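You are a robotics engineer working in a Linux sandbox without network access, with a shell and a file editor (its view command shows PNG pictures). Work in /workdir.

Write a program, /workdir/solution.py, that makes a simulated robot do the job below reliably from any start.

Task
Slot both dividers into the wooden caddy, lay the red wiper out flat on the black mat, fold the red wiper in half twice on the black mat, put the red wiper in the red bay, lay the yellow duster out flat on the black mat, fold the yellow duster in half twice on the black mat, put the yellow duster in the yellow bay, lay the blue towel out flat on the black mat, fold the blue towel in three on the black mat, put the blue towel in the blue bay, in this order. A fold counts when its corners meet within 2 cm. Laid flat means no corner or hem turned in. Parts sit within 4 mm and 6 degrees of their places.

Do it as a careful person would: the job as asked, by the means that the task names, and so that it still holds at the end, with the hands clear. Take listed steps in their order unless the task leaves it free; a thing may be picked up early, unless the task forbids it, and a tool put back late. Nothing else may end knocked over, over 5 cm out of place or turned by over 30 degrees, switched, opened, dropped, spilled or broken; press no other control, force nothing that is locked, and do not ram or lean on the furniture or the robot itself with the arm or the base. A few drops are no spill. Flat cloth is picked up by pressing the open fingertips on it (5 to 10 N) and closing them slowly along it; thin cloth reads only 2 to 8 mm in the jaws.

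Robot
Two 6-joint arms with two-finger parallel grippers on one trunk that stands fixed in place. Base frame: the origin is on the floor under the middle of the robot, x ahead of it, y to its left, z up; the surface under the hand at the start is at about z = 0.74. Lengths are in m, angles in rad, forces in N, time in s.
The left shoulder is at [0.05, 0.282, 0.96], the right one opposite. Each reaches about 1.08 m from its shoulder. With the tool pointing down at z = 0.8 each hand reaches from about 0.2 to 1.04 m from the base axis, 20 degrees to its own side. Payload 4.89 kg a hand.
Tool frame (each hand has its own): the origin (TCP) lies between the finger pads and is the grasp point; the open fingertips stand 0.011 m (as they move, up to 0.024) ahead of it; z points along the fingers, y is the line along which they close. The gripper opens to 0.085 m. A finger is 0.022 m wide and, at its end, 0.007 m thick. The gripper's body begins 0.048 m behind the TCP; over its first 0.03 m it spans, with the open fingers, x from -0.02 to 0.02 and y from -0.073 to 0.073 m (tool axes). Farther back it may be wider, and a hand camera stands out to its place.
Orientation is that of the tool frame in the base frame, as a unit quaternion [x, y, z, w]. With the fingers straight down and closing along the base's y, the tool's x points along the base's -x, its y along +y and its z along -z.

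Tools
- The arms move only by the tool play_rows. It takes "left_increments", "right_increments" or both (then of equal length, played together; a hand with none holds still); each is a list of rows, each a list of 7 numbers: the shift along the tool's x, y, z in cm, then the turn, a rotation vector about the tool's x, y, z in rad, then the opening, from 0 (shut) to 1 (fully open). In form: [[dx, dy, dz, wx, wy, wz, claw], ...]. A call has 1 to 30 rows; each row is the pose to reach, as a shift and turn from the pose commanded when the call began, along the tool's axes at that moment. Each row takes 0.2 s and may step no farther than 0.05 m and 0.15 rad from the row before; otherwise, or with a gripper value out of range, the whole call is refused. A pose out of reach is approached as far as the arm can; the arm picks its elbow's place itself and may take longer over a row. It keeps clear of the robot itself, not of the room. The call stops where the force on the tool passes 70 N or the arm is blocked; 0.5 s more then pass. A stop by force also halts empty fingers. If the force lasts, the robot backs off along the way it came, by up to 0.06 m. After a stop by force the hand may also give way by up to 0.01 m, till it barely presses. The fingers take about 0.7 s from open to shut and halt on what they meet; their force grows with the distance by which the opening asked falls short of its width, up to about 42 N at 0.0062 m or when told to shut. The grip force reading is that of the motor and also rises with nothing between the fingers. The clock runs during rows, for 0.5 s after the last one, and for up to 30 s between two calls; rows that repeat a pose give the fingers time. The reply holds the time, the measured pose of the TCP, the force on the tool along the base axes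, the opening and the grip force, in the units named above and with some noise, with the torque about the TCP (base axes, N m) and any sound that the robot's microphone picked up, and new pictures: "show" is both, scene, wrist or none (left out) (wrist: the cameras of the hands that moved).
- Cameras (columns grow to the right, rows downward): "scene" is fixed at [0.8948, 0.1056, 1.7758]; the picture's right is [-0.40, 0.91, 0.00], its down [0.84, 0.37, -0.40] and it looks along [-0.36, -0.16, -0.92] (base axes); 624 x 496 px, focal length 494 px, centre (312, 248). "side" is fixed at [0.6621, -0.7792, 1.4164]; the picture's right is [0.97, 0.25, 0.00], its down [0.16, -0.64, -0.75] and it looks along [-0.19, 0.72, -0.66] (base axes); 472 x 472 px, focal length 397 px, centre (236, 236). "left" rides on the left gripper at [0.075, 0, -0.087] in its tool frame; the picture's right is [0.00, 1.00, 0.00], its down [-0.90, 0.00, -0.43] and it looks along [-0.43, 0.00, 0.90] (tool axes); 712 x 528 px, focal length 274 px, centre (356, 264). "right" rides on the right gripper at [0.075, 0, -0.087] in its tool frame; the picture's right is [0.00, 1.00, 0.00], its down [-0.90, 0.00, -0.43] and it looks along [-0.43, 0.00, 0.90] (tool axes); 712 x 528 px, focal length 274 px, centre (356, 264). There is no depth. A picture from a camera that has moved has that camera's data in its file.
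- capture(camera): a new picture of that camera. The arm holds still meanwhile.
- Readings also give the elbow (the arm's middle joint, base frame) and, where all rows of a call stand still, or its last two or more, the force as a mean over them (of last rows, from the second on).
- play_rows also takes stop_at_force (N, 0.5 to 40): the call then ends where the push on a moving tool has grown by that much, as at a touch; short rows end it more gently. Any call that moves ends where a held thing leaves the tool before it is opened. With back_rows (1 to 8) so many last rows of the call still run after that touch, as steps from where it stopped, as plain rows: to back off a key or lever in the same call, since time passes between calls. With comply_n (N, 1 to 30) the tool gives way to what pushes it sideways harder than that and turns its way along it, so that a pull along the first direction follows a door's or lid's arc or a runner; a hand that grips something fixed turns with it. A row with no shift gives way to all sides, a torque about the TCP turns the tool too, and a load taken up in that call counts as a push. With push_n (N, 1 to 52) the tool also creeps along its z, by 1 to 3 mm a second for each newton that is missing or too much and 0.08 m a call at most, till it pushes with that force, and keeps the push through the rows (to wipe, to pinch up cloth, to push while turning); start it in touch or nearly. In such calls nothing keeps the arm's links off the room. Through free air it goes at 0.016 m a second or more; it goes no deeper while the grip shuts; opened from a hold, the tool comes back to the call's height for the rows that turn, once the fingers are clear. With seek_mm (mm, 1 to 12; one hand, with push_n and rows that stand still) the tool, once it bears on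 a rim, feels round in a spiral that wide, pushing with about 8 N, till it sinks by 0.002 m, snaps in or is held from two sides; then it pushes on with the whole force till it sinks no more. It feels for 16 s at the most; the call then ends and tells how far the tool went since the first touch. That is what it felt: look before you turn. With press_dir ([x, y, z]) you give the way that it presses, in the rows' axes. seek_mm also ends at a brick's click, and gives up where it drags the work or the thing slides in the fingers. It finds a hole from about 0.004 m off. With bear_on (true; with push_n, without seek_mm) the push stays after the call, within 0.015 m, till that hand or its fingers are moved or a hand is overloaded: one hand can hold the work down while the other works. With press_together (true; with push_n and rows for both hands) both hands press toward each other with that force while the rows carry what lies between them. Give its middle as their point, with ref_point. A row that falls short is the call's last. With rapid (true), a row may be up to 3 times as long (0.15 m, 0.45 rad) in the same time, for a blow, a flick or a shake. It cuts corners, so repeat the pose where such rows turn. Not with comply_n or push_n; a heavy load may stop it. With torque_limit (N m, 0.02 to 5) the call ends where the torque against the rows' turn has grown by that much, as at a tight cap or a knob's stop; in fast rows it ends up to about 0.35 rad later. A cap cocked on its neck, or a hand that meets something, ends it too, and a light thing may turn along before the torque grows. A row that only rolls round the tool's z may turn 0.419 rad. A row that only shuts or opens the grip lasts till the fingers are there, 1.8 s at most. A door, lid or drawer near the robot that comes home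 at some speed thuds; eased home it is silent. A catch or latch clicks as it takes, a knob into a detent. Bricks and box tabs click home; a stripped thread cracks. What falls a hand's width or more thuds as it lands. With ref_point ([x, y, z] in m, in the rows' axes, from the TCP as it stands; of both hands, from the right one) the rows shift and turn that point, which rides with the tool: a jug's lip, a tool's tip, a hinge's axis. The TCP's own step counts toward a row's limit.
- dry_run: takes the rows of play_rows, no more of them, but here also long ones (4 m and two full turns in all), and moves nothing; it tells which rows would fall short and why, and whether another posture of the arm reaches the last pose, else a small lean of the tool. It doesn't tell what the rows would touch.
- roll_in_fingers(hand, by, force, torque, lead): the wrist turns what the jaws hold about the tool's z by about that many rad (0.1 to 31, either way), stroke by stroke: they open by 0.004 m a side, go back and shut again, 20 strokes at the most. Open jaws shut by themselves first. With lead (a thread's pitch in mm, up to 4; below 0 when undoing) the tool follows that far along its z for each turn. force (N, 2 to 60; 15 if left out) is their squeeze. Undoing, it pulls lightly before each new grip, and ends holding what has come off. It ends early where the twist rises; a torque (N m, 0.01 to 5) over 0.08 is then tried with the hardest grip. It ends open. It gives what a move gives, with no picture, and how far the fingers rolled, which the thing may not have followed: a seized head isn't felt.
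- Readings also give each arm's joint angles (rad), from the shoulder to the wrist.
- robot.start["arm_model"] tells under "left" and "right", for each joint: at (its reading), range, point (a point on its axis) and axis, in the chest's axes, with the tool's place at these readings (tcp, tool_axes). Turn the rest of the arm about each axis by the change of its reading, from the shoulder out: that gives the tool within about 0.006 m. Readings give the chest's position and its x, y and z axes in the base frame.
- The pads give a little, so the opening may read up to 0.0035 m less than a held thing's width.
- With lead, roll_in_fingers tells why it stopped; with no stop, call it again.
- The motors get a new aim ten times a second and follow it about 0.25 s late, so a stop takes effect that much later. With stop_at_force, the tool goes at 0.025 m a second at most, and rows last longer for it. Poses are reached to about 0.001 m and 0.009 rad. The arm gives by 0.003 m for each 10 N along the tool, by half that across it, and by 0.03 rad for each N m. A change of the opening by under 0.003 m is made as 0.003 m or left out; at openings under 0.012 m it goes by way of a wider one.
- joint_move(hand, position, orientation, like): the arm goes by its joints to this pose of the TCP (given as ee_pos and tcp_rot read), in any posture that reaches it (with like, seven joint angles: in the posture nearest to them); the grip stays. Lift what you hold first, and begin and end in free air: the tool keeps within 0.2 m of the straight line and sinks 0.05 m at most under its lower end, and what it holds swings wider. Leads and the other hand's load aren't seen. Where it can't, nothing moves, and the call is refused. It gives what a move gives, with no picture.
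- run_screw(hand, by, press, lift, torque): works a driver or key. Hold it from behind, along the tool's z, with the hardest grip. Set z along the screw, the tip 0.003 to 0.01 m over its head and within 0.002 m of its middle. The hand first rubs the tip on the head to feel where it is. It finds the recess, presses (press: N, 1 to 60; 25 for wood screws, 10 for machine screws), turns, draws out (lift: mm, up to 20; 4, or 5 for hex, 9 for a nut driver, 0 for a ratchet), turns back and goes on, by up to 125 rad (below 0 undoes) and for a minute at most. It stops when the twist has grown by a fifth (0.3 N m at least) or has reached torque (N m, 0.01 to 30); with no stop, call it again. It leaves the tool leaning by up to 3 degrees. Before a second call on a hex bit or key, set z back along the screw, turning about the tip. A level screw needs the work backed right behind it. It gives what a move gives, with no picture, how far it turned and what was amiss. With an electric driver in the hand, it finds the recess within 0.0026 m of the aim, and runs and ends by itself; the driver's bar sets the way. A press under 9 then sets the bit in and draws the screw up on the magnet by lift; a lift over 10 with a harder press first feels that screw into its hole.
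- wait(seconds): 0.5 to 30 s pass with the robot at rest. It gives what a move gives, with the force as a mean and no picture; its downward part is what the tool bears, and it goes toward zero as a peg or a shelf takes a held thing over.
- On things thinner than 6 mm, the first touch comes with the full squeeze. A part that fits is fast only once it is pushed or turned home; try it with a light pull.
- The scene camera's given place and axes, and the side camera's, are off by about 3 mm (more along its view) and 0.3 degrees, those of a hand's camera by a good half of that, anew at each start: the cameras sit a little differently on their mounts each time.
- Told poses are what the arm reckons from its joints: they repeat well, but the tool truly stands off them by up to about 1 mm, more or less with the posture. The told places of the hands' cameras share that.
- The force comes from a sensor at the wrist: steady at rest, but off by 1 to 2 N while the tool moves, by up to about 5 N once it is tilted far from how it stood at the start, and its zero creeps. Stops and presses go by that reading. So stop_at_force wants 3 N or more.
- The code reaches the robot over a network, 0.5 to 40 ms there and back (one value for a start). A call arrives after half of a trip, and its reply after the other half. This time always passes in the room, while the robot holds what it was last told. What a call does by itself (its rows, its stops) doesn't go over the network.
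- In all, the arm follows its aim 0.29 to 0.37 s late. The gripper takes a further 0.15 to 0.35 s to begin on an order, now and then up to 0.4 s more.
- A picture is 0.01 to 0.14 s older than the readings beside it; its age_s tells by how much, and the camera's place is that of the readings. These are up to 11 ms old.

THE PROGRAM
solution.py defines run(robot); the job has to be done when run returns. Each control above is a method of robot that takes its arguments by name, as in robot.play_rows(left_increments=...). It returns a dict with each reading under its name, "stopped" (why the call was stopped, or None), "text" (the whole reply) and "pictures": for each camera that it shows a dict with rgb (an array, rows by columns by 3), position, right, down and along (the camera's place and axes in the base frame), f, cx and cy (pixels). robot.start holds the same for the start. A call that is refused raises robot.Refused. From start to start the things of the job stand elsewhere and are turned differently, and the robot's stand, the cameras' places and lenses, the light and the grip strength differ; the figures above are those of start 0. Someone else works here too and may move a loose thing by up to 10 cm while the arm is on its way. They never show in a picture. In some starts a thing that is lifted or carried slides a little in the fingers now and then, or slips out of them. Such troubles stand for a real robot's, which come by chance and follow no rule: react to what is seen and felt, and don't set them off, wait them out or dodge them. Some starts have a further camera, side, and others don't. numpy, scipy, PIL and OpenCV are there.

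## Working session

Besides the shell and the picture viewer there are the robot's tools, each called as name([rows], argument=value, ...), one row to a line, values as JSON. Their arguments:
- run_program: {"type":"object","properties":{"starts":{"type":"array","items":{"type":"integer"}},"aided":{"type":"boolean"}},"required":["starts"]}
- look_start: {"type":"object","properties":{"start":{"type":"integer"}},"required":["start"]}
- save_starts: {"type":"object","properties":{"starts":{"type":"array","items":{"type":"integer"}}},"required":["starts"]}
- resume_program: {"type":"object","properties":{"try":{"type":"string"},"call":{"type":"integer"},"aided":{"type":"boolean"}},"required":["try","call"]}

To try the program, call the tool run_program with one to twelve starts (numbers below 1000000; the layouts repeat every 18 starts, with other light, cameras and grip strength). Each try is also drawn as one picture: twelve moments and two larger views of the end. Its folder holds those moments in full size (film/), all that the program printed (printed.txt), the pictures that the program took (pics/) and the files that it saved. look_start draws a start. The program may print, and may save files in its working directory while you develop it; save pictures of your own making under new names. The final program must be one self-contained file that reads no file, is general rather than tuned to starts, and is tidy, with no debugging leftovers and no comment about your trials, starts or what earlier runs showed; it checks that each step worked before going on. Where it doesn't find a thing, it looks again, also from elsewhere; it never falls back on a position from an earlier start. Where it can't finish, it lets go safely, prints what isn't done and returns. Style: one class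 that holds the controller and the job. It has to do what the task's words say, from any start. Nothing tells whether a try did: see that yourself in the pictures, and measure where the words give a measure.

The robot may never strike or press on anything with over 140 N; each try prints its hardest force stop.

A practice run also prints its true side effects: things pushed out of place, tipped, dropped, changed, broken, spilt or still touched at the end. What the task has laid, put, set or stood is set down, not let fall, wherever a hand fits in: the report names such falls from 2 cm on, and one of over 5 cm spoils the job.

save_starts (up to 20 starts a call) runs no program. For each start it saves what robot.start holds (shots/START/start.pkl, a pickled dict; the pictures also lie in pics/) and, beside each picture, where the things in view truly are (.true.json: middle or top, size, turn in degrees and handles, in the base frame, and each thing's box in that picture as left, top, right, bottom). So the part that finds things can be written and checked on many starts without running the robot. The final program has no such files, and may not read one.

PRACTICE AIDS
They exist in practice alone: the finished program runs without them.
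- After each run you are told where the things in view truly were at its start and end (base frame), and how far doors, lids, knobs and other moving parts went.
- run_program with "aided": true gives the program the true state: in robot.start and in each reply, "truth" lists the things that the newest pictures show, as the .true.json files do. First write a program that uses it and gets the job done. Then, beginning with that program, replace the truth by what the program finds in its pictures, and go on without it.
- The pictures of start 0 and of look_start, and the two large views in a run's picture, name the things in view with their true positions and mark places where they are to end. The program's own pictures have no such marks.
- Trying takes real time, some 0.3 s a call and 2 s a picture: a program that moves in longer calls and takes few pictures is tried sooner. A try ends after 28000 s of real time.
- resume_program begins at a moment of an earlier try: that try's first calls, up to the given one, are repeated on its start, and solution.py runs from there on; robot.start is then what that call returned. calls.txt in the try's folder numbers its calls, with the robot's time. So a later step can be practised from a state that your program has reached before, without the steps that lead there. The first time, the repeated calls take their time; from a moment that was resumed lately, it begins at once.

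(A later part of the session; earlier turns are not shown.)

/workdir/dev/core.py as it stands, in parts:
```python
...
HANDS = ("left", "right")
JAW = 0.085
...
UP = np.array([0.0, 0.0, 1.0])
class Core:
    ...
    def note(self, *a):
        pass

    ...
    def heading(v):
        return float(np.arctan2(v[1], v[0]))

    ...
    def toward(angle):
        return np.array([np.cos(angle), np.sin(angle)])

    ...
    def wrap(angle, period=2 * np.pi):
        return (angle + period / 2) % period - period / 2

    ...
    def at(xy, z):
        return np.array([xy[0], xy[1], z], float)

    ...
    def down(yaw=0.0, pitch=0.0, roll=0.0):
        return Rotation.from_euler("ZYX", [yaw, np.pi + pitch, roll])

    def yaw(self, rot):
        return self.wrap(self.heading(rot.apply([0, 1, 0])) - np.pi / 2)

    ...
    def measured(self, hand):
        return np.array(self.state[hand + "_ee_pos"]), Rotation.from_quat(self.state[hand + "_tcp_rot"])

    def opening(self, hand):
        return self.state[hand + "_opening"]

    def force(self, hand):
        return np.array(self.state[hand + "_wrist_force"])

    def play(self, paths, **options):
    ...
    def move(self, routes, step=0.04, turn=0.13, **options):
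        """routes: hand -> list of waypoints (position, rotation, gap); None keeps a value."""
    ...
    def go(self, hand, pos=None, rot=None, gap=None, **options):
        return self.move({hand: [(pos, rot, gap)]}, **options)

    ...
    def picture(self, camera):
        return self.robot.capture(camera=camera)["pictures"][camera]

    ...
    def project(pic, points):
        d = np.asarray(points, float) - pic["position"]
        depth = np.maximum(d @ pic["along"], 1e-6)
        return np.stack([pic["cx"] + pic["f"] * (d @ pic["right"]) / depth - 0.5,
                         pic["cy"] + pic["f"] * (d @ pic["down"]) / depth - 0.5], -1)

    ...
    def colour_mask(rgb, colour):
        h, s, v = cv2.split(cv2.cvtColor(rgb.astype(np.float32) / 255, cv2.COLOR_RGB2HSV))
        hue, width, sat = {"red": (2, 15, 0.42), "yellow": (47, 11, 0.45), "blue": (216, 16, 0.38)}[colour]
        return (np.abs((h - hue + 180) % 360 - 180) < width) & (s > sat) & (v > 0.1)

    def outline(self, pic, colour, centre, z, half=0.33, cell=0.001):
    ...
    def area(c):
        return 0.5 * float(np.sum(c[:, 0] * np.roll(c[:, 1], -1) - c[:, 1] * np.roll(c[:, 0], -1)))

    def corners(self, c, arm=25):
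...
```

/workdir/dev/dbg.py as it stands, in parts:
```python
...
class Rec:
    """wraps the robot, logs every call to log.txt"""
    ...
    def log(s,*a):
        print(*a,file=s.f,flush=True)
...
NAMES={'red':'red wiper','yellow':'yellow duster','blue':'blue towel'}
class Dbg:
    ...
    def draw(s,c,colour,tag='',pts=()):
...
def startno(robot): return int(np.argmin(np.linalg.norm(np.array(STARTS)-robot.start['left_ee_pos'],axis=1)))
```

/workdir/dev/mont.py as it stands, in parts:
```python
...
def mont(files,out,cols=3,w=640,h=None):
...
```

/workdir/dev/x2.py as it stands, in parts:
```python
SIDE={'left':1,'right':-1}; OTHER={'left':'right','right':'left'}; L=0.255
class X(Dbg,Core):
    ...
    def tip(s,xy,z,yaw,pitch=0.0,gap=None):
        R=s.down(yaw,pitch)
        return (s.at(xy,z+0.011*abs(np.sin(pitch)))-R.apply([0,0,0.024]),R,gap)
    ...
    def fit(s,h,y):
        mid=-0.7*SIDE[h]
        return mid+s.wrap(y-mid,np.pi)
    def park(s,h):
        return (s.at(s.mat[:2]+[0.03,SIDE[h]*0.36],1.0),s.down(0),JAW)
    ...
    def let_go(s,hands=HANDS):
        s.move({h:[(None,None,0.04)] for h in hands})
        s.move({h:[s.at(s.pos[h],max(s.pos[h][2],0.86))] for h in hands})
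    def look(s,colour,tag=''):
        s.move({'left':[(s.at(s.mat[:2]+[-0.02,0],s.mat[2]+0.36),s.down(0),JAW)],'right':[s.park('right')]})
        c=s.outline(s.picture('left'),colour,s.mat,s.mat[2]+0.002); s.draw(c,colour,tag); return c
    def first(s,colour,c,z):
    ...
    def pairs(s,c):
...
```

```bash
cd /workdir; cat dev/dbg.py; cat dev/x2.py; cat dev/e8.py; cat dev/show.py dev/rows.py dev/mont.py
```

```text
import pickle, time
class Rec:
    """wraps the robot, logs every call to log.txt"""
    def __init__(s, r):
        s.r=r; s.start=r.start; s.Refused=r.Refused; s.f=open('log.txt','w'); s.n=0; s.T={}; s.take(r.start); s.clock=r.start.get('clock',0)
    def take(s,rep):
        for x in rep.get('truth') or []: s.T[x['name']]=x
    def log(s,*a):
        print(*a,file=s.f,flush=True)
    def __getattr__(s,name):
        def call(**kw):
            t=time.time()
            try: rep=getattr(s.r,name)(**kw)
            except Exception as e:
                s.log('REFUSED',name,e); raise
            s.n+=1; s.take(rep); s.clock=rep.get('clock',s.clock)
            o={k:v for k,v in kw.items() if 'incre' not in k}
            line=f"#{s.n} {s.clock:.1f} {name if name!='play_rows' else ''}{o if o else ''}"
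            for h in ('left','right'):
                if (h+'_increments' in kw or name=='wait' or kw.get('hand')==h) and h+'_ee_pos' in rep:
                    line+=f" | {h[0].upper()} {rep[h+'_ee_pos']} F{rep[h+'_wrist_force']} o{rep[h+'_opening']*1000:.1f} g{rep[h+'_gripper_force']} j6 {rep[h+'_joint angles'][6]}"
            if rep.get('stopped'): line+=' STOP '+str(rep['stopped'])[:160]
            extra=[l for l in rep.get('text','').split('\n') if not l.startswith(('clock','left_','right_','chest','left joints','right joints','stopped in'))]
            if extra and name!='capture': line+=' TXT '+' / '.join(extra)[:300]
            s.log(line)
            for c,p in (rep.get('pictures') or {}).items():
                q=dict(p); q['rgb']=cv2.imencode('.png',p['rgb'])[1]
                pickle.dump({'pic':q,'truth':rep.get('truth')},open(f'c{s.n:03d}_{c}.pkl','wb'))
            return rep
        return call
NAMES={'red':'red wiper','yellow':'yellow duster','blue':'blue towel'}
class Dbg:
    def note(s,*a):
        s.robot.log('  *',*[np.round(x,4).tolist() if isinstance(x,(np.ndarray,float)) else x for x in a])
    def draw(s,c,colour,tag='',pts=()):
        view,o,cell=s.view; im=np.ascontiguousarray(view[...,::-1]); P=lambda p:tuple(int(round(x)) for x in ((np.array(p[:2])-o)/cell)[::-1])
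        t=s.robot.T.get(NAMES[colour])
        if c is not None:
            for p in c[::3]: im[min(P(p)[1],im.shape[0]-1),min(P(p)[0],im.shape[1]-1)]=(255,255,255)
            for k in s.corners(c):
                cv2.putText(im,f"{k['angle']:.0f}/{k['blunt']*1000:.0f}",P(k['point']-k['inward']*0.02-[0,0.02]),0,0.45,(0,255,0),1,cv2.LINE_AA)
            tag+=f' A{s.area(c)*1e4:.0f}'
        if t:
            for i,p in enumerate(t['own_corners']):
                cv2.circle(im,P(p),3,(255,255,0),-1); cv2.putText(im,str(i),P(p),0,0.5,(255,255,0),1,cv2.LINE_AA)
            tag+=f" open{t['lies_open']}"
            s.note('truth',{k:v for k,v in t.items() if k not in('box','corners','name')})
        for p in pts: cv2.circle(im,P(p),5,(255,0,255),2)
        cv2.putText(im,f'{s.robot.n} {tag}',(5,40),0,0.7,(0,255,255),2,cv2.LINE_AA)
        cv2.imwrite(f'v{s.robot.n:03d}.jpg',im)
STARTS=[[0.5426, 0.2492, 1.0047], [0.5435, 0.1382, 1.0821], [0.6012, 0.3192, 1.0434], [0.5409, 0.1473, 1.0404], [0.5166, 0.2174, 1.0913], [0.6286, 0.2641, 1.0818], [0.6659, 0.305, 1.0062], [0.5519, 0.0977, 1.0902], [0.6188, 0.2939, 1.0737], [0.5923, 0.3202, 1.0646], [0.6824, 0.3433, 1.0726], [0.5719, 0.2745, 1.0612], [0.5277, 0.1916, 1.0394], [0.5976, 0.3557, 0.9914], [0.5326, 0.1744, 1.0662], [0.5139, 0.2244, 1.0403], [0.658, 0.2508, 1.086], [0.598, 0.4542, 1.0277]]
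def startno(robot): return int(np.argmin(np.linalg.norm(np.array(STARTS)-robot.start['left_ee_pos'],axis=1)))
SIDE={'left':1,'right':-1}; OTHER={'left':'right','right':'left'}; L=0.255
class X(Dbg,Core):
    var='A'; relz=0.012
    def tip(s,xy,z,yaw,pitch=0.0,gap=None):
        R=s.down(yaw,pitch)
        return (s.at(xy,z+0.011*abs(np.sin(pitch)))-R.apply([0,0,0.024]),R,gap)
    def wrist(s,h,pos,rot):
        base=np.array([0.06,SIDE[h]*0.42,0.96]); z=rot.apply(UP); w=pos-0.242*z
        rho=np.linalg.norm((w-base)[:2]); a=s.heading(w-base)-SIDE[h]*np.arcsin(min(1,0.127/rho))
        n=s.at(s.toward(a+np.pi/2),0); w2=w-0.1*s.unit(np.cross(z,n)); w1=w2-SIDE[h]*0.127*n
        return w,w2,w1,0.81-np.linalg.norm(w1-base)
    def clearance(s,poses):
        B=[]
        for h,(pos,rot,*_) in poses.items():
            w,w2,w1,_=s.wrist(h,pos,rot)
            b=[(pos+rot.apply(p),r) for p,r in(((0,0.05,-0.055),0.025),((0,-0.05,-0.055),0.025),((0.075,0,-0.095),0.028),((-0.04,0,-0.12),0.03),((0,0,-0.12),0.045),((0,0,-0.18),0.045))]
            B.append(b+[(w,0.055),(w2,0.055),(w2+0.3*(w2-w),0.05),(w1,0.06)])
        return min(np.linalg.norm(p-q)-r-t for p,r in B[0] for q,t in B[1])
    def fit(s,h,y):
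        mid=-0.7*SIDE[h]
        return mid+s.wrap(y-mid,np.pi)
    def park(s,h):
        return (s.at(s.mat[:2]+[0.03,SIDE[h]*0.36],1.0),s.down(0),JAW)
    def pinch(s,grips,z,gap=0.045,F=6,n=5):
        s.move({h:[s.tip(p,z+0.07,y,t,gap),s.tip(p,z+0.004,y,t)] for h,(p,y,t,_) in grips.items()})
        o={}; h0=list(grips)[0]
        if grips[h0][2]: o['press_dir']=s.rot[h0].inv().apply(-UP).tolist()
        s.play({h:[(s.pos[h]+s.at(g[3],0)*f,s.rot[h],gap*(1-f)) for f in [0,0,0,0,*np.linspace(0,1,n+1)[1:],1]] for h,g in grips.items()},push_n=F,**o)
        s.move({h:[s.pos[h]+UP*0.025] for h in grips})
        ok=all(s.opening(h)>0.0012 for h in grips)
        s.note('PINCH',s.var,[s.opening(h) for h in grips])
        return ok
    def let_go(s,hands=HANDS):
        s.move({h:[(None,None,0.04)] for h in hands})
        s.move({h:[s.at(s.pos[h],max(s.pos[h][2],0.86))] for h in hands})
    def look(s,colour,tag=''):
        s.move({'left':[(s.at(s.mat[:2]+[-0.02,0],s.mat[2]+0.36),s.down(0),JAW)],'right':[s.park('right')]})
        c=s.outline(s.picture('left'),colour,s.mat,s.mat[2]+0.002); s.draw(c,colour,tag); return c
    def first(s,colour,c,z):
        mid=c.mean(0); best=None
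        for k in s.corners(c):
            u=s.unit(k['inward']+s.unit(mid-k['point'])); p=k['point']+u*0.036
            for t in(0,0.15,0.3,0.45,0.6):
                y=s.fit('left',s.heading(u)) if not t else s.heading(p-[0.06,0.42])
                if s.wrist('left',*s.tip(p,z+0.07,y,-t)[:2])[3]>0: break
            else: continue
            sc=np.linalg.norm(k['point']-mid)-0.1*t-3*min(k['blunt'],0.01)-0.0005*abs(k['angle']-85)
            if best is None or sc>best[0]: best=(sc,p,y,-t)
        _,p,y,t=best
        if not s.pinch({'left':(p,y,t,(0,0))},z,0.05):
            s.let_go(['left']); return False
        s.go('left',s.pos['left']+s.at(s.unit(s.mat[:2]-p)*0.06,0.15))
        return True
    def trail(s,h,colour,off):
        sg=SIDE[h]; o=OTHER[h]; m=s.mat
        s.move({h:[(m+[0,-sg*0.2,0.37],s.down(-sg*np.pi/2))],o:[(m+[0,-sg*0.5,0.3],s.down(0),JAW)]})
        s.move({h:[m+[0,-sg*0.02,0.25],m+[0,sg*0.2,0.07]],o:[(None,),(m+[0,-sg*0.1,0.25],)]},step=0.03)
        if s.opening(h)<0.0008: return False
        c=s.outline(s.picture(o),colour,m,m[2]+0.002)
        i=np.argmin(sg*c[:,1]); ks=s.corners(c); k=min(ks,key=lambda k:np.linalg.norm(k['point']-c[i]))
        p=k['point']+k['inward']*0.034
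        if off:
            j=int(np.argmax(k['runs'])); p=p+k['sides'][j]*min(off,max(0,k['runs'][j]-0.04))
        s.draw(c,colour,'trail',[p])
        return s.pinch({o:(p,s.fit(o,s.heading(k['inward'])),0,(0,0))},m[2])
    def stretch_lay(s,colour,d,yaws,way):
        m=s.mat; x0=-0.16 if way>0 else 0.22
        W=lambda d,path:{h:[s.tip(m[:2]+[x,SIDE[h]*d/2],m[2]+z,yaws[h]) for x,z in path] for h in HANDS}
        d=max(d,0.165)
        s.move(W(d,[(0,0.2),(x0,0.28)])); pull=lambda:s.force('right')[1]-s.force('left')[1]
        f0=min(pull(),1.0)
        while d<0.33 and pull()-f0<2.0:
            d+=0.01; s.move(W(d,[(x0,0.28)]))
        s.note('span',d,pull(),f0)
        s.picture('side'); s.note('hang',s.robot.T[NAMES[colour]]['own_corners'])
        d-=0.006
        H=0.235 if d<0.24 else 0.2
        s.move(W(d,[(x0+way*0.01,H+0.01),(x0+way*0.09,H-0.04),(way*0.08,0.03),(way*0.11,s.relz)]),step=0.02)
        s.let_go()
    def pairs(s,c):
        ks=[k for k in s.corners(c) if k['angle']<135]; n=len(c); out=[]
        for a in ks:
            for b in ks:
                run=(b['index']-a['index'])%n/1000; d=np.linalg.norm(a['point']-b['point'])
                if a is b or not 0.19<d<L+0.015 or run>L+0.06: continue
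                cost=abs(d-L)*100+(run-d)*50+sum(min(k['blunt'],0.01)*150+abs(k['angle']-88)/25 for k in(a,b))
                way=1 if b['point'][1]>a['point'][1] else -1
                ends=dict(zip(HANDS,(b,a) if way>0 else (a,b)))
                e=s.unit(ends['left']['point']-ends['right']['point']); turn=np.pi/2-s.heading(e)
                grips={}; yaws={}
                for h,k in ends.items():
                    final=s.heading([-way,-SIDE[h]]); u=s.unit(s.toward(final-turn)+k['inward']*2)
                    if s.var=='A': y=s.heading(u); p=k['point']+u*0.033; sh=u*0.0-SIDE[h]*e*0.012
                    else: y=s.heading(u)+np.pi/2; p=k['point']+u*0.0195; sh=u*0.02
                    y=s.fit(h,y+turn/2)-turn/2
                    grips[h]=(p,y,0,sh); yaws[h]=y+turn
                if s.clearance({h:s.tip(g[0]+g[3],0.745,g[1]) for h,g in grips.items()})<0.01: continue
                out.append((cost+(0.7 if way>0 else 0),grips,yaws,way))
        return sorted(out,key=lambda o:o[0])
    def unfold_once(s,colour,c,twice,z):
        if not s.first(colour,c,z): return False
        if not s.trail('left',colour,0 if twice else 0.05): s.let_go(); return True
        if twice:
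            s.let_go(['left'])
            if not s.trail('right',colour,0.05): s.let_go(); return True
        d=np.linalg.norm(s.pos['left']-s.pos['right'])
        s.stretch_lay(colour,d-0.02,{h:np.pi/2*np.sign(s.yaw(s.rot[h])) for h in HANDS},1)
        return True
    def unfold(s,colour,rounds,twice=False,stop=None):
        r=s.robot
        s.move({h:[s.park(h)] for h in HANDS})
        for i in range(3):
            cen=np.array(r.T[NAMES[colour]]['centre'])[:2]
            s.go('left',s.at([min(cen[0]-0.02,0.76),cen[1]],1.0),s.down(0),JAW)
            c=s.outline(s.picture('left'),colour,cen,0.748); s.draw(c,colour)
            if s.unfold_once(colour,c,twice,0.742): break
        for i in range(rounds):
            c=s.look(colour,s.var)
            if stop and stop(c): return c
            ps=s.pairs(c)
            s.note('pairs',[round(p[0],1) for p in ps])
            if ps and ps[0][0]<9:
                _,grips,yaws,way=ps[0]; s.draw(c,colour,s.var+f' {ps[0][0]:.1f}',[g[0] for g in grips.values()])
                if not s.pinch(grips,s.mat[2]): s.let_go(); continue
                s.stretch_lay(colour,np.linalg.norm(s.pos['left']-s.pos['right'])-0.015,yaws,way)
            else: s.unfold_once(colour,c,False,s.mat[2])
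        return s.look(colour,s.var)
def run(robot):
    k=startno(robot); r=Rec(robot); s=X(r); s.mat=m=np.array(r.T['black mat']['top'])
    h='left'; z=0.74; var={1:'A',3:'A',4:'H',0:'B'}[k]
    t=r.T['blue towel']; home=np.array(t['own_corners'][3])[:2]+[-0.03,0]
    def see(tag):
        s.go(h,s.at(home+[0.06,0],0.86),s.down(0),JAW)
        pic=s.picture(h)
        c=s.outline(pic,'blue',home+[0.06,0],0.742,half=0.2)
        im=s.top_view(pic,home+[0.03,0],0.742,0.075,0.0005)[...,::-1].copy(); cv2.putText(im,tag,(3,20),0,0.7,(0,255,255),2,cv2.LINE_AA); cv2.imwrite(f'p{r.n:03d}.jpg',im)
        tc=np.array(r.T['blue towel']['own_corners'][3])
        return min(s.corners(c),key=lambda q:np.linalg.norm(q['point']-tc[:2]))
    kk=see('start')
    for end in ([0.008,0.006,0.005,0.004,0.003,0] if k!=3 else [0.004,0.004,0.002,0.002,0,0]):
        gap=0.045; u=kk['inward']
        if var=='A': p=kk['point']+u*0.033; y=s.heading(u); sh=u*0
        if var=='B': p=kk['point']+u*0.03; y=s.fit(h,s.heading(u)+np.pi/2); sh=u*0.02
        if var=='H':
            e=s.toward(s.heading(u)-np.pi/4); n=s.toward(s.heading(u)+np.pi/4); p=kk['point']+e*0.03+n*0.012; y=s.heading(n); sh=e*0.02
        s.move({h:[s.tip(p,z+0.05,y,0,gap),s.tip(p,z+0.004,y)]})
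        s.play({h:[(s.pos[h]+s.at(sh,0)*f,s.rot[h],gap+(end-gap)*f) for f in [0,0,0,0,.2,.4,.6,.8,1,1]]},push_n=6); o1=s.opening(h); g1=s.state['left_gripper_force']
        s.go(h,s.pos[h]+UP*0.02)
        pic=s.picture(h); cv2.imwrite(f'p{r.n:03d}.jpg',pic['rgb'][180:420,236:476,::-1])
        y2=y-s.heading(u)
        s.go(h,*s.tip(home+[0.12,0],z+0.22,y2)); o2=s.opening(h)
        s.move({h:[s.tip(home+[0.06,0],z+0.06,y2),s.tip(home+[0.03,0],z+0.012,y2)]}); home=home-[0.008,0]
        s.note('RES',var,end,o1,g1,o2)
        s.go(h,gap=0.045); s.go(h,s.pos[h]+UP*0.04)
        kk=see(f'{var}{end*1000:.0f} o{o1*1000:.1f}/{o2*1000:.1f} g{g1:.0f}')
    r.wait(seconds=8); see('later')
import sys,glob,os,re,pickle,cv2,numpy as np
sys.path.insert(0,'/workdir/dev')
from mont import mont
# show.py run cols width [from to] [kinds]
run=sorted(glob.glob('/workdir/runs/'+sys.argv[1]))[-1]
lo,hi=(int(sys.argv[4]),int(sys.argv[5])) if len(sys.argv)>5 else (0,9999)
only=sys.argv[6] if len(sys.argv)>6 else ''
ims=[]
for f in sorted(glob.glob(run+'/c*.pkl')):
    n=int(re.search(r'/c(\d+)_',f).group(1))
    if not lo<=n<=hi: continue
    v=f'{run}/v{n:03d}.jpg'
    if os.path.exists(v) and only!='raw': ims.append(cv2.imread(v)[90:-90,90:-90].copy())
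    elif only!='v': ims.append(cv2.imdecode(pickle.load(open(f,'rb'))['pic']['rgb'],1)[...,::-1].copy())
    else: continue
    h,w=ims[-1].shape[:2]
    if w>h and only!='raw': ims[-1]=ims[-1][:,(w-h)//2:(w+h)//2].copy()
    cv2.putText(ims[-1],os.path.basename(f)[1:-4],(5,25),0,0.8,(0,255,0),2,cv2.LINE_AA)
mont(ims,'/workdir/dev/m.png',int(sys.argv[2]),int(sys.argv[3]),int(sys.argv[3]) if only!='raw' else None)
import sys,glob,cv2,numpy as np
sys.path.insert(0,'/workdir/dev')
from mont import mont
runs=sorted(glob.glob('/workdir/runs/'+sys.argv[1]),key=lambda r:int(r.split('start')[1])); n=int(sys.argv[2]); skip=int(sys.argv[3]) if len(sys.argv)>3 else 0
ims=[]
for r in runs:
    f=sorted(glob.glob(r+'/v*.jpg')); f=f[skip:skip+n] if skip>=0 else f[-n:]
    row=[]
    for x in f:
        im=cv2.imread(x); c=im[110:-110,110:-110].copy(); c[:32]=im[18:50,:c.shape[1]]; row.append(c)
    ims+=row+[np.zeros((9,9,3),np.uint8)]*(n-len(f))
mont(ims,'/workdir/dev/m.png',n,min(300,1980//n),min(300,1980//n))
import sys,cv2,numpy as np,glob,os
def mont(files,out,cols=3,w=640,h=None):
    ims=[]
    for f in files:
        im=cv2.imread(f) if isinstance(f,str) else f
        hh=h or int(w*528/712)
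        s=min(w/im.shape[1],hh/im.shape[0])
        r=cv2.resize(im,None,fx=s,fy=s,interpolation=cv2.INTER_AREA if s<1 else cv2.INTER_CUBIC)[:hh,:w]
        c=np.zeros((hh,w,3),np.uint8); c[:r.shape[0],:r.shape[1]]=r
        if isinstance(f,str): cv2.putText(c,os.path.basename(f)[:-4],(4,16),0,0.5,(0,255,0),1,cv2.LINE_AA)
        ims.append(c)
    while len(ims)%cols: ims.append(np.zeros_like(ims[0]))
    cv2.imwrite(out,np.vstack([np.hstack(ims[i:i+cols]) for i in range(0,len(ims),cols)]))
if __name__=='__main__':
    mont(sys.argv[3:],"/workdir/dev/m.png",int(sys.argv[1]),int(sys.argv[2]),int(sys.argv[2]) if sys.argv[3].endswith("jpg") else None)
```

View /workdir/start0/pics/000_scene.png

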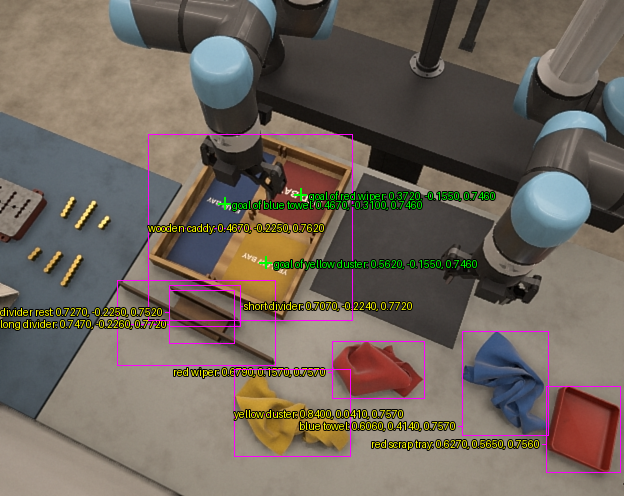

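```bash
cd /workdir; ls runs/009_start1; grep -n "RES" runs/009_start*/log.txt; sed -n 1,30p runs/009_start1/log.txt | cut -c1-220; python dev/mont.py 7 280 runs/009_start1/p0*.jpg runs/009_start0/p0*.jpg
```

```text
c002_left.pkl
c006_left.pkl
c012_left.pkl
c016_left.pkl
c022_left.pkl
c026_left.pkl
c032_left.pkl
c036_left.pkl
c042_left.pkl
c046_left.pkl
c052_left.pkl
c056_left.pkl
c062_left.pkl
c065_left.pkl
calls.txt
film
film.png
log.txt
p002.jpg
p006.jpg
p012.jpg
p016.jpg
p022.jpg
p026.jpg
p032.jpg
p036.jpg
p042.jpg
p046.jpg
p052.jpg
p056.jpg
p062.jpg
p065.jpg
pics
printed.txt
solution.py
runs/009_start0/log.txt:9:  * RES B 0.008 0.0068 0.1 0.0068
runs/009_start0/log.txt:20:  * RES B 0.006 0.0056 1.0 0.0052
runs/009_start0/log.txt:31:  * RES B 0.005 0.0032 11.6 0.0032
runs/009_start0/log.txt:42:  * RES B 0.004 0.0096 19.0 0.004
runs/009_start0/log.txt:53:  * RES B 0.003 0.0052 12.9 0.0048
runs/009_start0/log.txt:64:  * RES B 0 0.0052 27.6 0.0052
runs/009_start1/log.txt:9:  * RES A 0.008 0.0072 1.6 0.0068
runs/009_start1/log.txt:20:  * RES A 0.006 0.0049 2.2 0.004
runs/009_start1/log.txt:31:  * RES A 0.005 0.0088 13.9 0.004
runs/009_start1/log.txt:42:  * RES A 0.004 0.0056 4.9 0.0049
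runs/009_start1/log.txt:53:  * RES A 0.003 0.0049 5.6 0.0043
runs/009_start1/log.txt:64:  * RES A 0 0.0108 21.4 0.0032
runs/009_start3/log.txt:9:  * RES A 0.004 0.0095 29.1 0.0095
runs/009_start3/log.txt:20:  * RES A 0.004 0.0091 24.4 0.0088
runs/009_start3/log.txt:31:  * RES A 0.002 0.0049 10.9 0.0038
runs/009_start3/log.txt:42:  * RES A 0.002 0.0088 20.2 0.0038
runs/009_start3/log.txt:53:  * RES A 0 0.0049 24.7 0.0035
runs/009_start3/log.txt:64:  * RES A 0 0.0038 29.2 0.0035
runs/009_start4/log.txt:9:  * RES H 0.008 0.0061 0.1 0.008
runs/009_start4/log.txt:20:  * RES H 0.006 0.0061 0.1 0.0061
runs/009_start4/log.txt:31:  * RES H 0.005 0.0093 22.7 0.0093
runs/009_start4/log.txt:42:  * RES H 0.004 0.0064 23.0 0.0045
runs/009_start4/log.txt:53:  * RES H 0.003 0.0051 13.4 0.0048
runs/009_start4/log.txt:64:  * RES H 0 0.0051 39.5 0.0048
#1 2.2  | L [0.6248, 0.2306, 0.8602] F[-0.5, 0.2, 0.4] o85.1 g0.1 j6 0.096
#2 2.2 capture{'camera': 'left'}
#3 3.9  | L [0.6269, 0.2375, 0.7682] F[0.0, 0.2, 0.0] o45.2 g0.2 j6 0.375
#4 8.0 {'push_n': 6} | L [0.6279, 0.2375, 0.7664] F[-1.0, 0.2, 6.6] o7.2 g1.6 j6 0.379
#5 8.9  | L [0.627, 0.2377, 0.7837] F[0.2, 0.5, -0.6] o6.8 g0.2 j6 0.379
#6 8.9 capture{'camera': 'left'}
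#7 10.8  | L [0.6854, 0.2306, 0.9839] F[0.0, 0.5, -0.5] o6.8 g0.1 j6 0.087
#8 12.9  | L [0.5954, 0.2302, 0.7765] F[0.0, 0.8, 0.3] o6.8 g0.2 j6 0.103
  * RES A 0.008 0.0072 1.6 0.0068
#9 14.4  | L [0.5955, 0.2302, 0.7765] F[0.2, 0.5, 0.3] o44.8 g0.0 j6 0.103
#10 15.5  | L [0.595, 0.2302, 0.8158] F[-0.1, 0.4, -0.6] o44.8 g0.0 j6 0.103
#11 16.5  | L [0.6174, 0.231, 0.8601] F[0.0, 0.3, -0.6] o84.8 g0.1 j6 0.098
#12 16.5 capture{'camera': 'left'}
#13 18.1  | L [0.5978, 0.2406, 0.7678] F[0.0, -0.2, 0.2] o44.8 g0.0 j6 0.04
#14 21.2 {'push_n': 6} | L [0.5991, 0.2407, 0.7665] F[0.9, 0.2, 7.3] o4.9 g2.2 j6 0.038
#15 22.0  | L [0.5989, 0.2409, 0.7836] F[0.0, -0.2, -0.5] o4.0 g0.1 j6 0.038
#16 22.0 capture{'camera': 'left'}
#17 23.9  | L [0.6767, 0.2309, 0.9836] F[-0.2, 0.3, -0.8] o4.0 g0.5 j6 0.087
#18 26.0  | L [0.5867, 0.2305, 0.7764] F[0.1, -0.1, 0.5] o4.0 g0.4 j6 0.103
  * RES A 0.006 0.0049 2.2 0.004
#19 28.2  | L [0.5867, 0.2305, 0.7765] F[0.2, -0.4, 0.5] o45.2 g0.0 j6 0.103
#20 29.2  | L [0.5865, 0.2303, 0.816] F[-0.3, 0.2, -0.6] o45.2 g0.0 j6 0.103
#21 30.3  | L [0.6083, 0.2313, 0.8599] F[-0.3, 0.6, -0.2] o85.1 g0.0 j6 0.098
#22 30.3 capture{'camera': 'left'}
#23 32.3  | L [0.5887, 0.222, 0.768] F[0.1, 0.2, 0.7] o45.2 g0.1 j6 -0.337
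#24 35.8 {'push_n': 6} | L [0.5891, 0.2218, 0.7667] F[0.5, 0.5, 4.7] o8.8 g13.9 j6 -0.344
#25 36.6  | L [0.5884, 0.222, 0.7837] F[-0.2, 0.3, -0.4] o4.0 g2.8 j6 -0.344
#26 36.6 capture{'camera': 'left'}
#27 38.6  | L [0.6693, 0.2309, 0.9843] F[-0.6, 0.5, -0.6] o4.0 g2.1 j6 0.086
#28 40.6  | L [0.579, 0.2304, 0.7767] F[0.1, 0.2, 0.3] o4.0 g2.3 j6 0.101
```

View /workdir/dev/m.png

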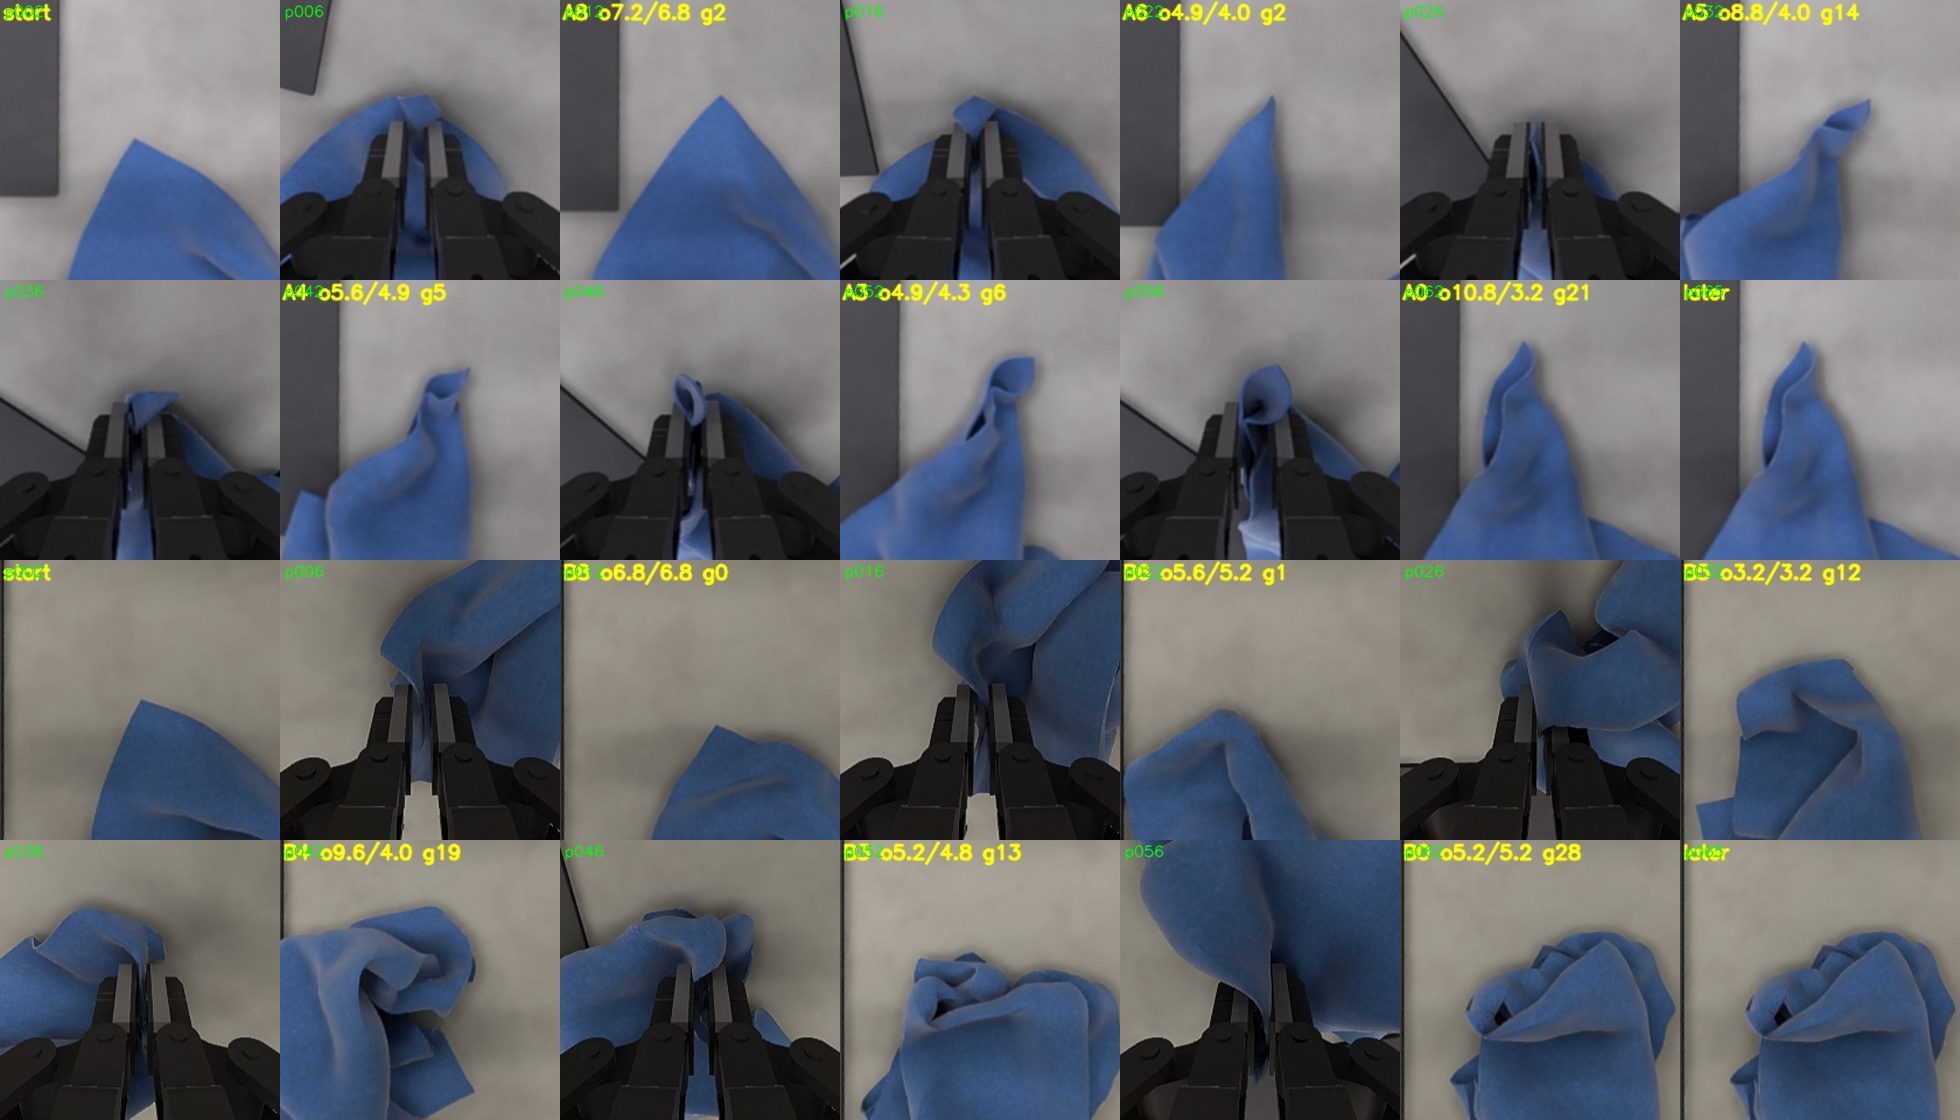

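```bash
cd /workdir; which gcc g++ clang; python -c "import numba" ; cat > /tmp/t1.py <<'E'
import pickle,cv2,numpy as np,glob,sys
sys.path.insert(0,'dev')
from mont import mont
def ld(f):
    d=pickle.load(open(f,'rb')); p=d['pic']; p['rgb']=cv2.imdecode(p['rgb'],1); return p
ims=[]
fs=['runs/009_start1/c062_left.pkl','runs/009_start1/c065_left.pkl']+[sorted(glob.glob(f'runs/008_start{k}/c*_left.pkl'))[-1] for k in (0,1,2,3)]
for f in fs:
    p=ld(f); g=np.log(p['rgb'].astype(np.float32).sum(2)+10)
    b=cv2.GaussianBlur(g,(0,0),1.0)-cv2.GaussianBlur(g,(0,0),4)
    ims.append(cv2.cvtColor(np.clip(128+b*3000,0,255).astype(np.uint8),cv2.COLOR_GRAY2BGR)); print(p['position'])
mont(ims,'dev/m.png',3,660)
E
python /tmp/t1.py
```

```text
[0.5012 0.2301 0.9469]
[0.5013 0.2301 0.9469]
[0.3177 0.1241 1.191 ]
[0.366  0.0246 1.1903]
[0.4177 0.0753 1.1912]
[0.3172 0.0235 1.1911]which: no gcc in (/usr/local/sbin:/usr/local/bin:/usr/sbin:/usr/bin:/sbin:/bin)
which: no g++ in (/usr/local/sbin:/usr/local/bin:/usr/sbin:/usr/bin:/sbin:/bin)
which: no clang in (/usr/local/sbin:/usr/local/bin:/usr/sbin:/usr/bin:/sbin:/bin)
Traceback (most recent call last):
  File "<string>", line 1, in <module>
    import numba
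ModuleNotFoundError: No module named 'numba'
```

View /workdir/dev/m.png

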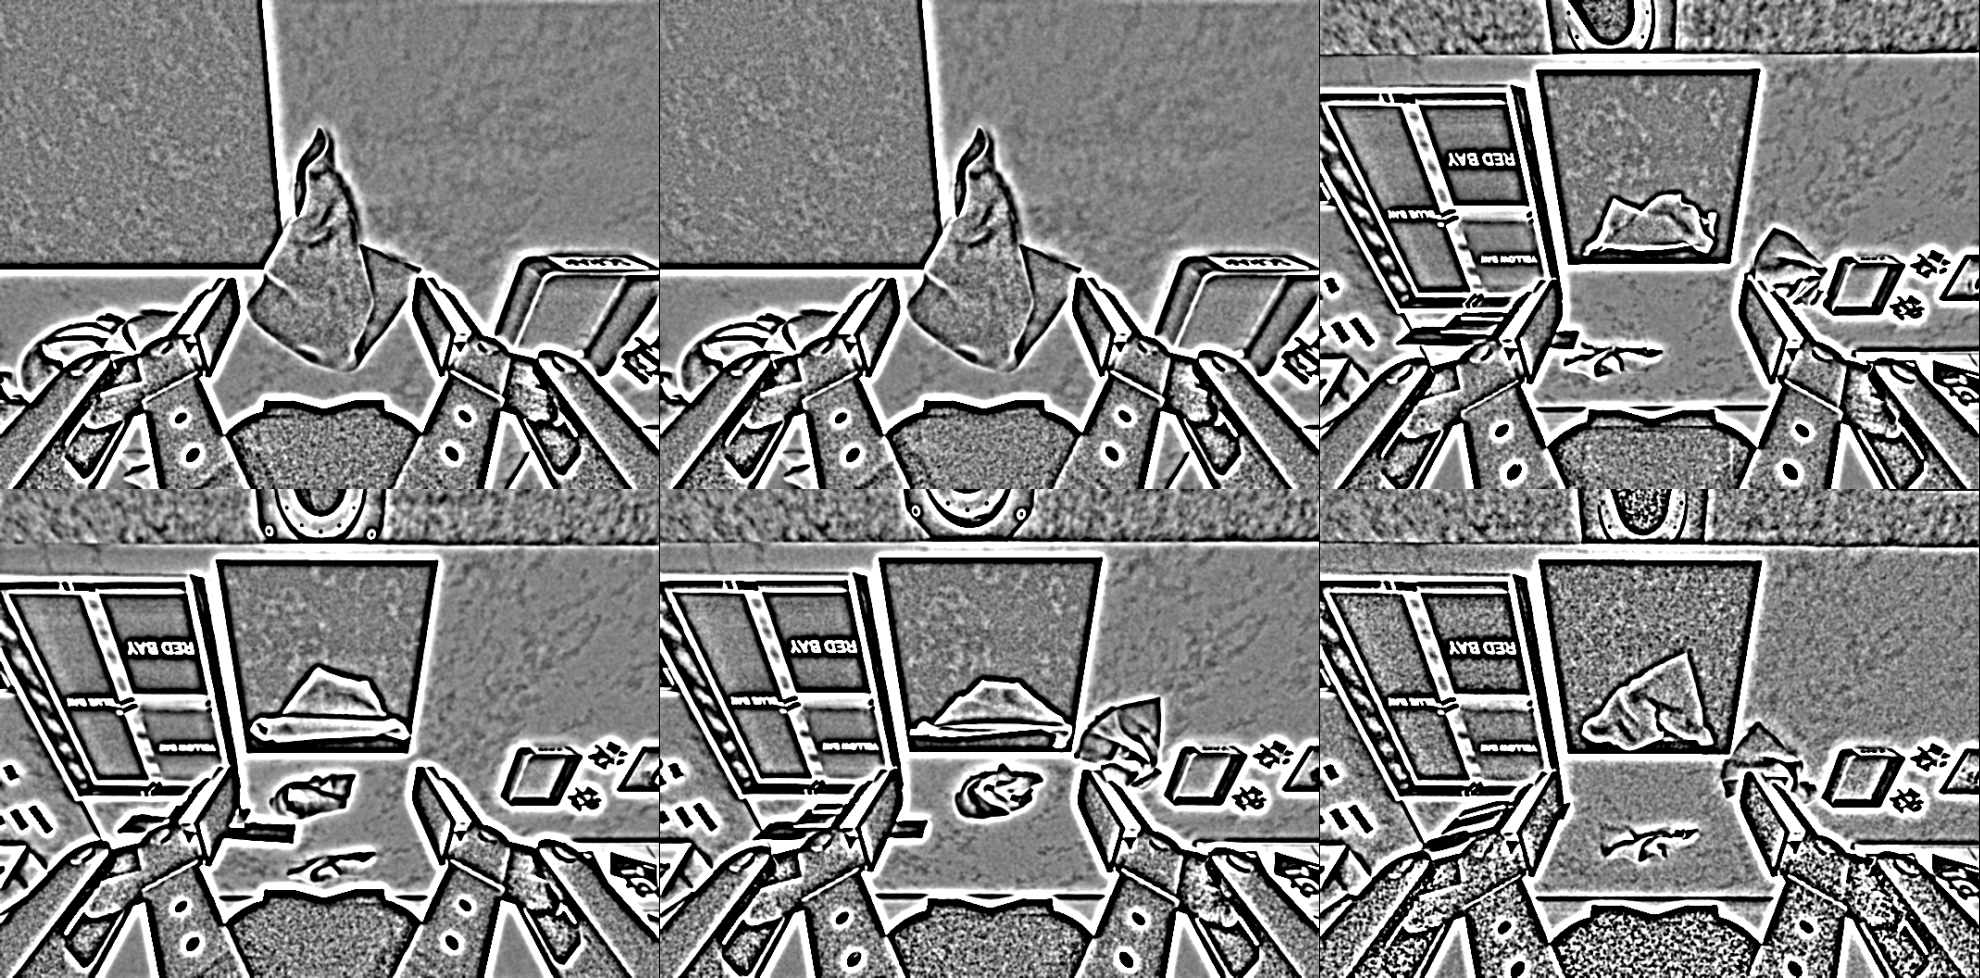

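```bash
cd /workdir; cat > dev/x3.py <<'E'
class Y(X):
    end=0.008; press=True; staged=False; g0=0.045
    def pinch(s,grips,z,gap=None,F=6,end=None):
        gap=gap or s.g0; end=end or s.end
        s.move({h:[s.tip(p,z+0.07,y,t,gap),s.tip(p,z+0.005,y,t)] for h,(p,y,t,_) in grips.items()})
        o={}; h0=list(grips)[0]
        if grips[h0][2]: o['press_dir']=s.rot[h0].inv().apply(-UP).tolist()
        e1=end+0.008 if s.staged else end
        s.play({h:[(s.pos[h]+s.at(g[3],0)*f,s.rot[h],gap+(e1-gap)*f) for f in [0,0,0,0,.2,.4,.6,.8,1,1]] for h,g in grips.items()},push_n=F,**o)
        if s.staged:
            for e in (end+0.004,end):
                hs=[h for h in grips if s.state[h+'_gripper_force']<3.5]
                if hs: s.play({h:[(s.pos[h],s.rot[h],e)]*2 for h in hs})
        r=s.move({h:[s.pos[h]+UP*0.025] for h in grips})
        s.note('PINCH',[(s.gap[h],s.opening(h),s.state[h+'_gripper_force']) for h in grips])
        return all([s.holds(h) for h in grips])
    def holds(s,h):
        pic=s.picture(h); p,R=s.measured(h)
        uv=s.project(pic,[p+R.apply([0.011,0,z]) for z in np.arange(0.0,0.0241,0.002)]).round().astype(int)
        m=s.colour_mask(pic['rgb'],s.colour)[uv[:,1],uv[:,0]]
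        im=cv2.resize(pic['rgb'][190:350,276:436,::-1],None,fx=2,fy=2); cv2.putText(im,f"{s.robot.n} o{s.opening(h)*1000:.1f} g{s.state[h+'_gripper_force']:.0f}",(3,20),0,0.7,(0,255,255),2); cv2.imwrite(f'p{s.robot.n:03d}.jpg',im)
        return True
    def release(s,hands=HANDS,shift={}):
        if s.press:
            s.play({h:[(s.pos[h]+s.at(shift.get(h,(0,0)),0)*f,s.rot[h],s.gap[h]+(0.045-s.gap[h])*f) for f in [0,0,0,0,.25,.5,.75,1,1]] for h in hands},push_n=3)
        else: s.move({h:[(None,None,0.045)] for h in hands})
        s.move({h:[s.at(s.pos[h],max(s.pos[h][2],0.86))] for h in hands})
    def trail(s,h,colour,off):
        sg=SIDE[h]; o=OTHER[h]; m=s.mat
        r=s.move({h:[(m+[0,-sg*0.17,0.36],s.down(-sg*np.pi/2))],o:[(m+[0,-sg*0.5,0.3],s.down(0),JAW)]})
        if r['stopped']: return None
        r=s.move({h:[m+[0,-sg*0.0,0.25],m+[0,sg*0.2,0.09]],o:[(None,),(m+[0,-sg*0.1,0.25],)]},step=0.03)
        if r['stopped']: return None
        c=s.outline(s.picture(o),colour,m,m[2]+0.002)
        if c is None: return None
        i=np.argmin(sg*c[:,1]); ks=s.corners(c); k=min(ks,key=lambda k:np.linalg.norm(k['point']-c[i]))
        length=np.hypot(np.linalg.norm(k['point']-s.pos[h][:2]),0.066)
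        p=k['point']+k['inward']*0.034
        j=int(np.argmax(k['runs'])); good=length>0.29 and k['runs'][j]>0.07
        if good or off: p=p+k['sides'][j]*min(0.09,max(0,k['runs'][j]-0.05))
        s.draw(c,colour,f"tr{length*1000:.0f} r{k['runs'][j]*1000:.0f}",[p])
        if abs(p[1]-m[1])>0.14: return None
        s.pinch({o:(p,s.fit(o,s.heading(k['inward'])),0,(0,0))},m[2])
        return good or off
    def stretch_lay(s,colour,d,yaws,way,dmax=0,H=0.235):
        m=s.mat; x0=-0.17 if way>0 else 0.22
        W=lambda d,path:{h:[s.tip(m[:2]+[x,SIDE[h]*d/2+0.01],m[2]+z,yaws[h]) for x,z in path] for h in HANDS}
        r=s.move(W(d,[(0,0.2),(x0,0.28),(x0,0.28),(x0,0.28),(x0,0.28)])); pull=lambda:s.force('right')[1]-s.force('left')[1]
        f0=pull(); fs=[]
        while d<dmax and pull()-f0<1.0 and not r['stopped']:
            d+=0.006; r=s.move(W(d,[(x0,0.28)]*4)); fs.append(round(pull()-f0,1))
        s.note('span',d,fs,f0)
        if fs: d-=0.006
        s.picture('scene'); s.note('hang',s.robot.T[NAMES[colour]]['own_corners'])
        s.move(W(d,[(x0+way*0.01,H+0.01),(x0+way*0.09,H-0.04),(way*0.08,0.03),(way*0.105,0.008)]),step=0.02)
        s.release(shift={h:(0,SIDE[h]*0.012) for h in HANDS} if dmax else {})
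    def unfold_once(s,colour,c,z):
        if not s.first(colour,c,z): return False
        h='left'
        for i in range(3):
            g=s.trail(h,colour,i==2)
            if g is None: s.let_go(); return True
            if g: break
            s.let_go([h]); h=OTHER[h]
        d=np.linalg.norm(s.pos['left']-s.pos['right'])
        s.stretch_lay(colour,max(d,0.165),{h:np.pi/2*np.sign(s.yaw(s.rot[h])) for h in HANDS},-1,H=0.21)
        return True
    def unfold(s,colour,rounds):
        r=s.robot; s.colour=colour
        s.move({h:[s.park(h)] for h in HANDS})
        cen=np.array(r.T[NAMES[colour]]['centre'])[:2]
        s.go('left',s.at([min(cen[0]-0.02,0.76),cen[1]],1.0),s.down(0),JAW)
        c=s.outline(s.picture('left'),colour,cen,0.748); s.draw(c,colour)
        s.unfold_once(colour,c,0.742)
        for i in range(rounds):
            c=s.look(colour)
            ks=[k for k in s.corners(c) if abs(k['angle']-90)<15 and k['blunt']<0.005]
            if s.area(c)>0.062 and len(ks)==4: return c
            ps=s.pairs(c)
            s.note('pairs',[round(p[0],1) for p in ps])
            if ps and ps[0][0]<9:
                _,grips,yaws,way=ps[0]; s.draw(c,colour,f'c{ps[0][0]:.1f}',[g[0] for g in grips.values()])
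                s.pinch(grips,s.mat[2])
                s.stretch_lay(colour,np.linalg.norm(s.pos['left']-s.pos['right'])-0.008,yaws,way,0.215)
            else: s.unfold_once(colour,c,s.mat[2])
        s.look(colour)
    def ridge_fold(s,colour,c):
        (cx,cy),(w,hh),a=cv2.minAreaRect((c*1000).astype(np.float32)); cen=np.array([cx,cy])/1000; a=s.wrap(np.radians(a),np.pi/2); m=s.mat
        v=s.toward(a+np.pi/2); half=0.105
        s.pinch({h:(cen+SIDE[h]*v*half,a-SIDE[h]*np.pi/2,0,(0,0)) for h in HANDS},m[2])
        W=lambda path:{h:[s.tip(m[:2]+[x,SIDE[h]*half+0.01],m[2]+z,-SIDE[h]*np.pi/2) for x,z in path] for h in HANDS}
        s.move(W([(0,0.1),(-0.1,0.13),(-0.03,0.09),(0.04,0.02),(0.06,0.01)]),step=0.02)
        s.let_go(); c=s.look(colour,'fold1')
        (cx,cy),(w,hh),a=cv2.minAreaRect((c*1000).astype(np.float32)); cen=np.array([cx,cy])/1000; a=s.wrap(np.radians(a),np.pi/2)
        s.pinch({'left':(cen,a,0,(0,0))},m[2]+0.003,0.055,end=0.013)
        s.move({'left':[s.tip(m[:2]+[0,x],m[2]+z,0) for x,z in [(0,0.1),(-0.1,0.13),(-0.03,0.09),(0.04,0.025),(0.06,0.015)]]},step=0.02)
        s.let_go(['left']); c=s.look(colour,'fold2')
E
cat > dev/e9.py <<'E'
def run(robot):
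    k=startno(robot); r=Rec(robot); s=Y(r); s.mat=np.array(r.T['black mat']['top'])
    colour=['red','yellow','blue'][k%3]; s.press=(k//3)%2==0; s.staged=k>=6
    c=s.unfold(colour,3)
    if c is not None: s.ridge_fold(colour,c)
E
cat dev/core.py dev/dbg.py dev/x2.py dev/x3.py dev/e9.py > solution.py; python -c "import solution"
```

```text
(no output)
```

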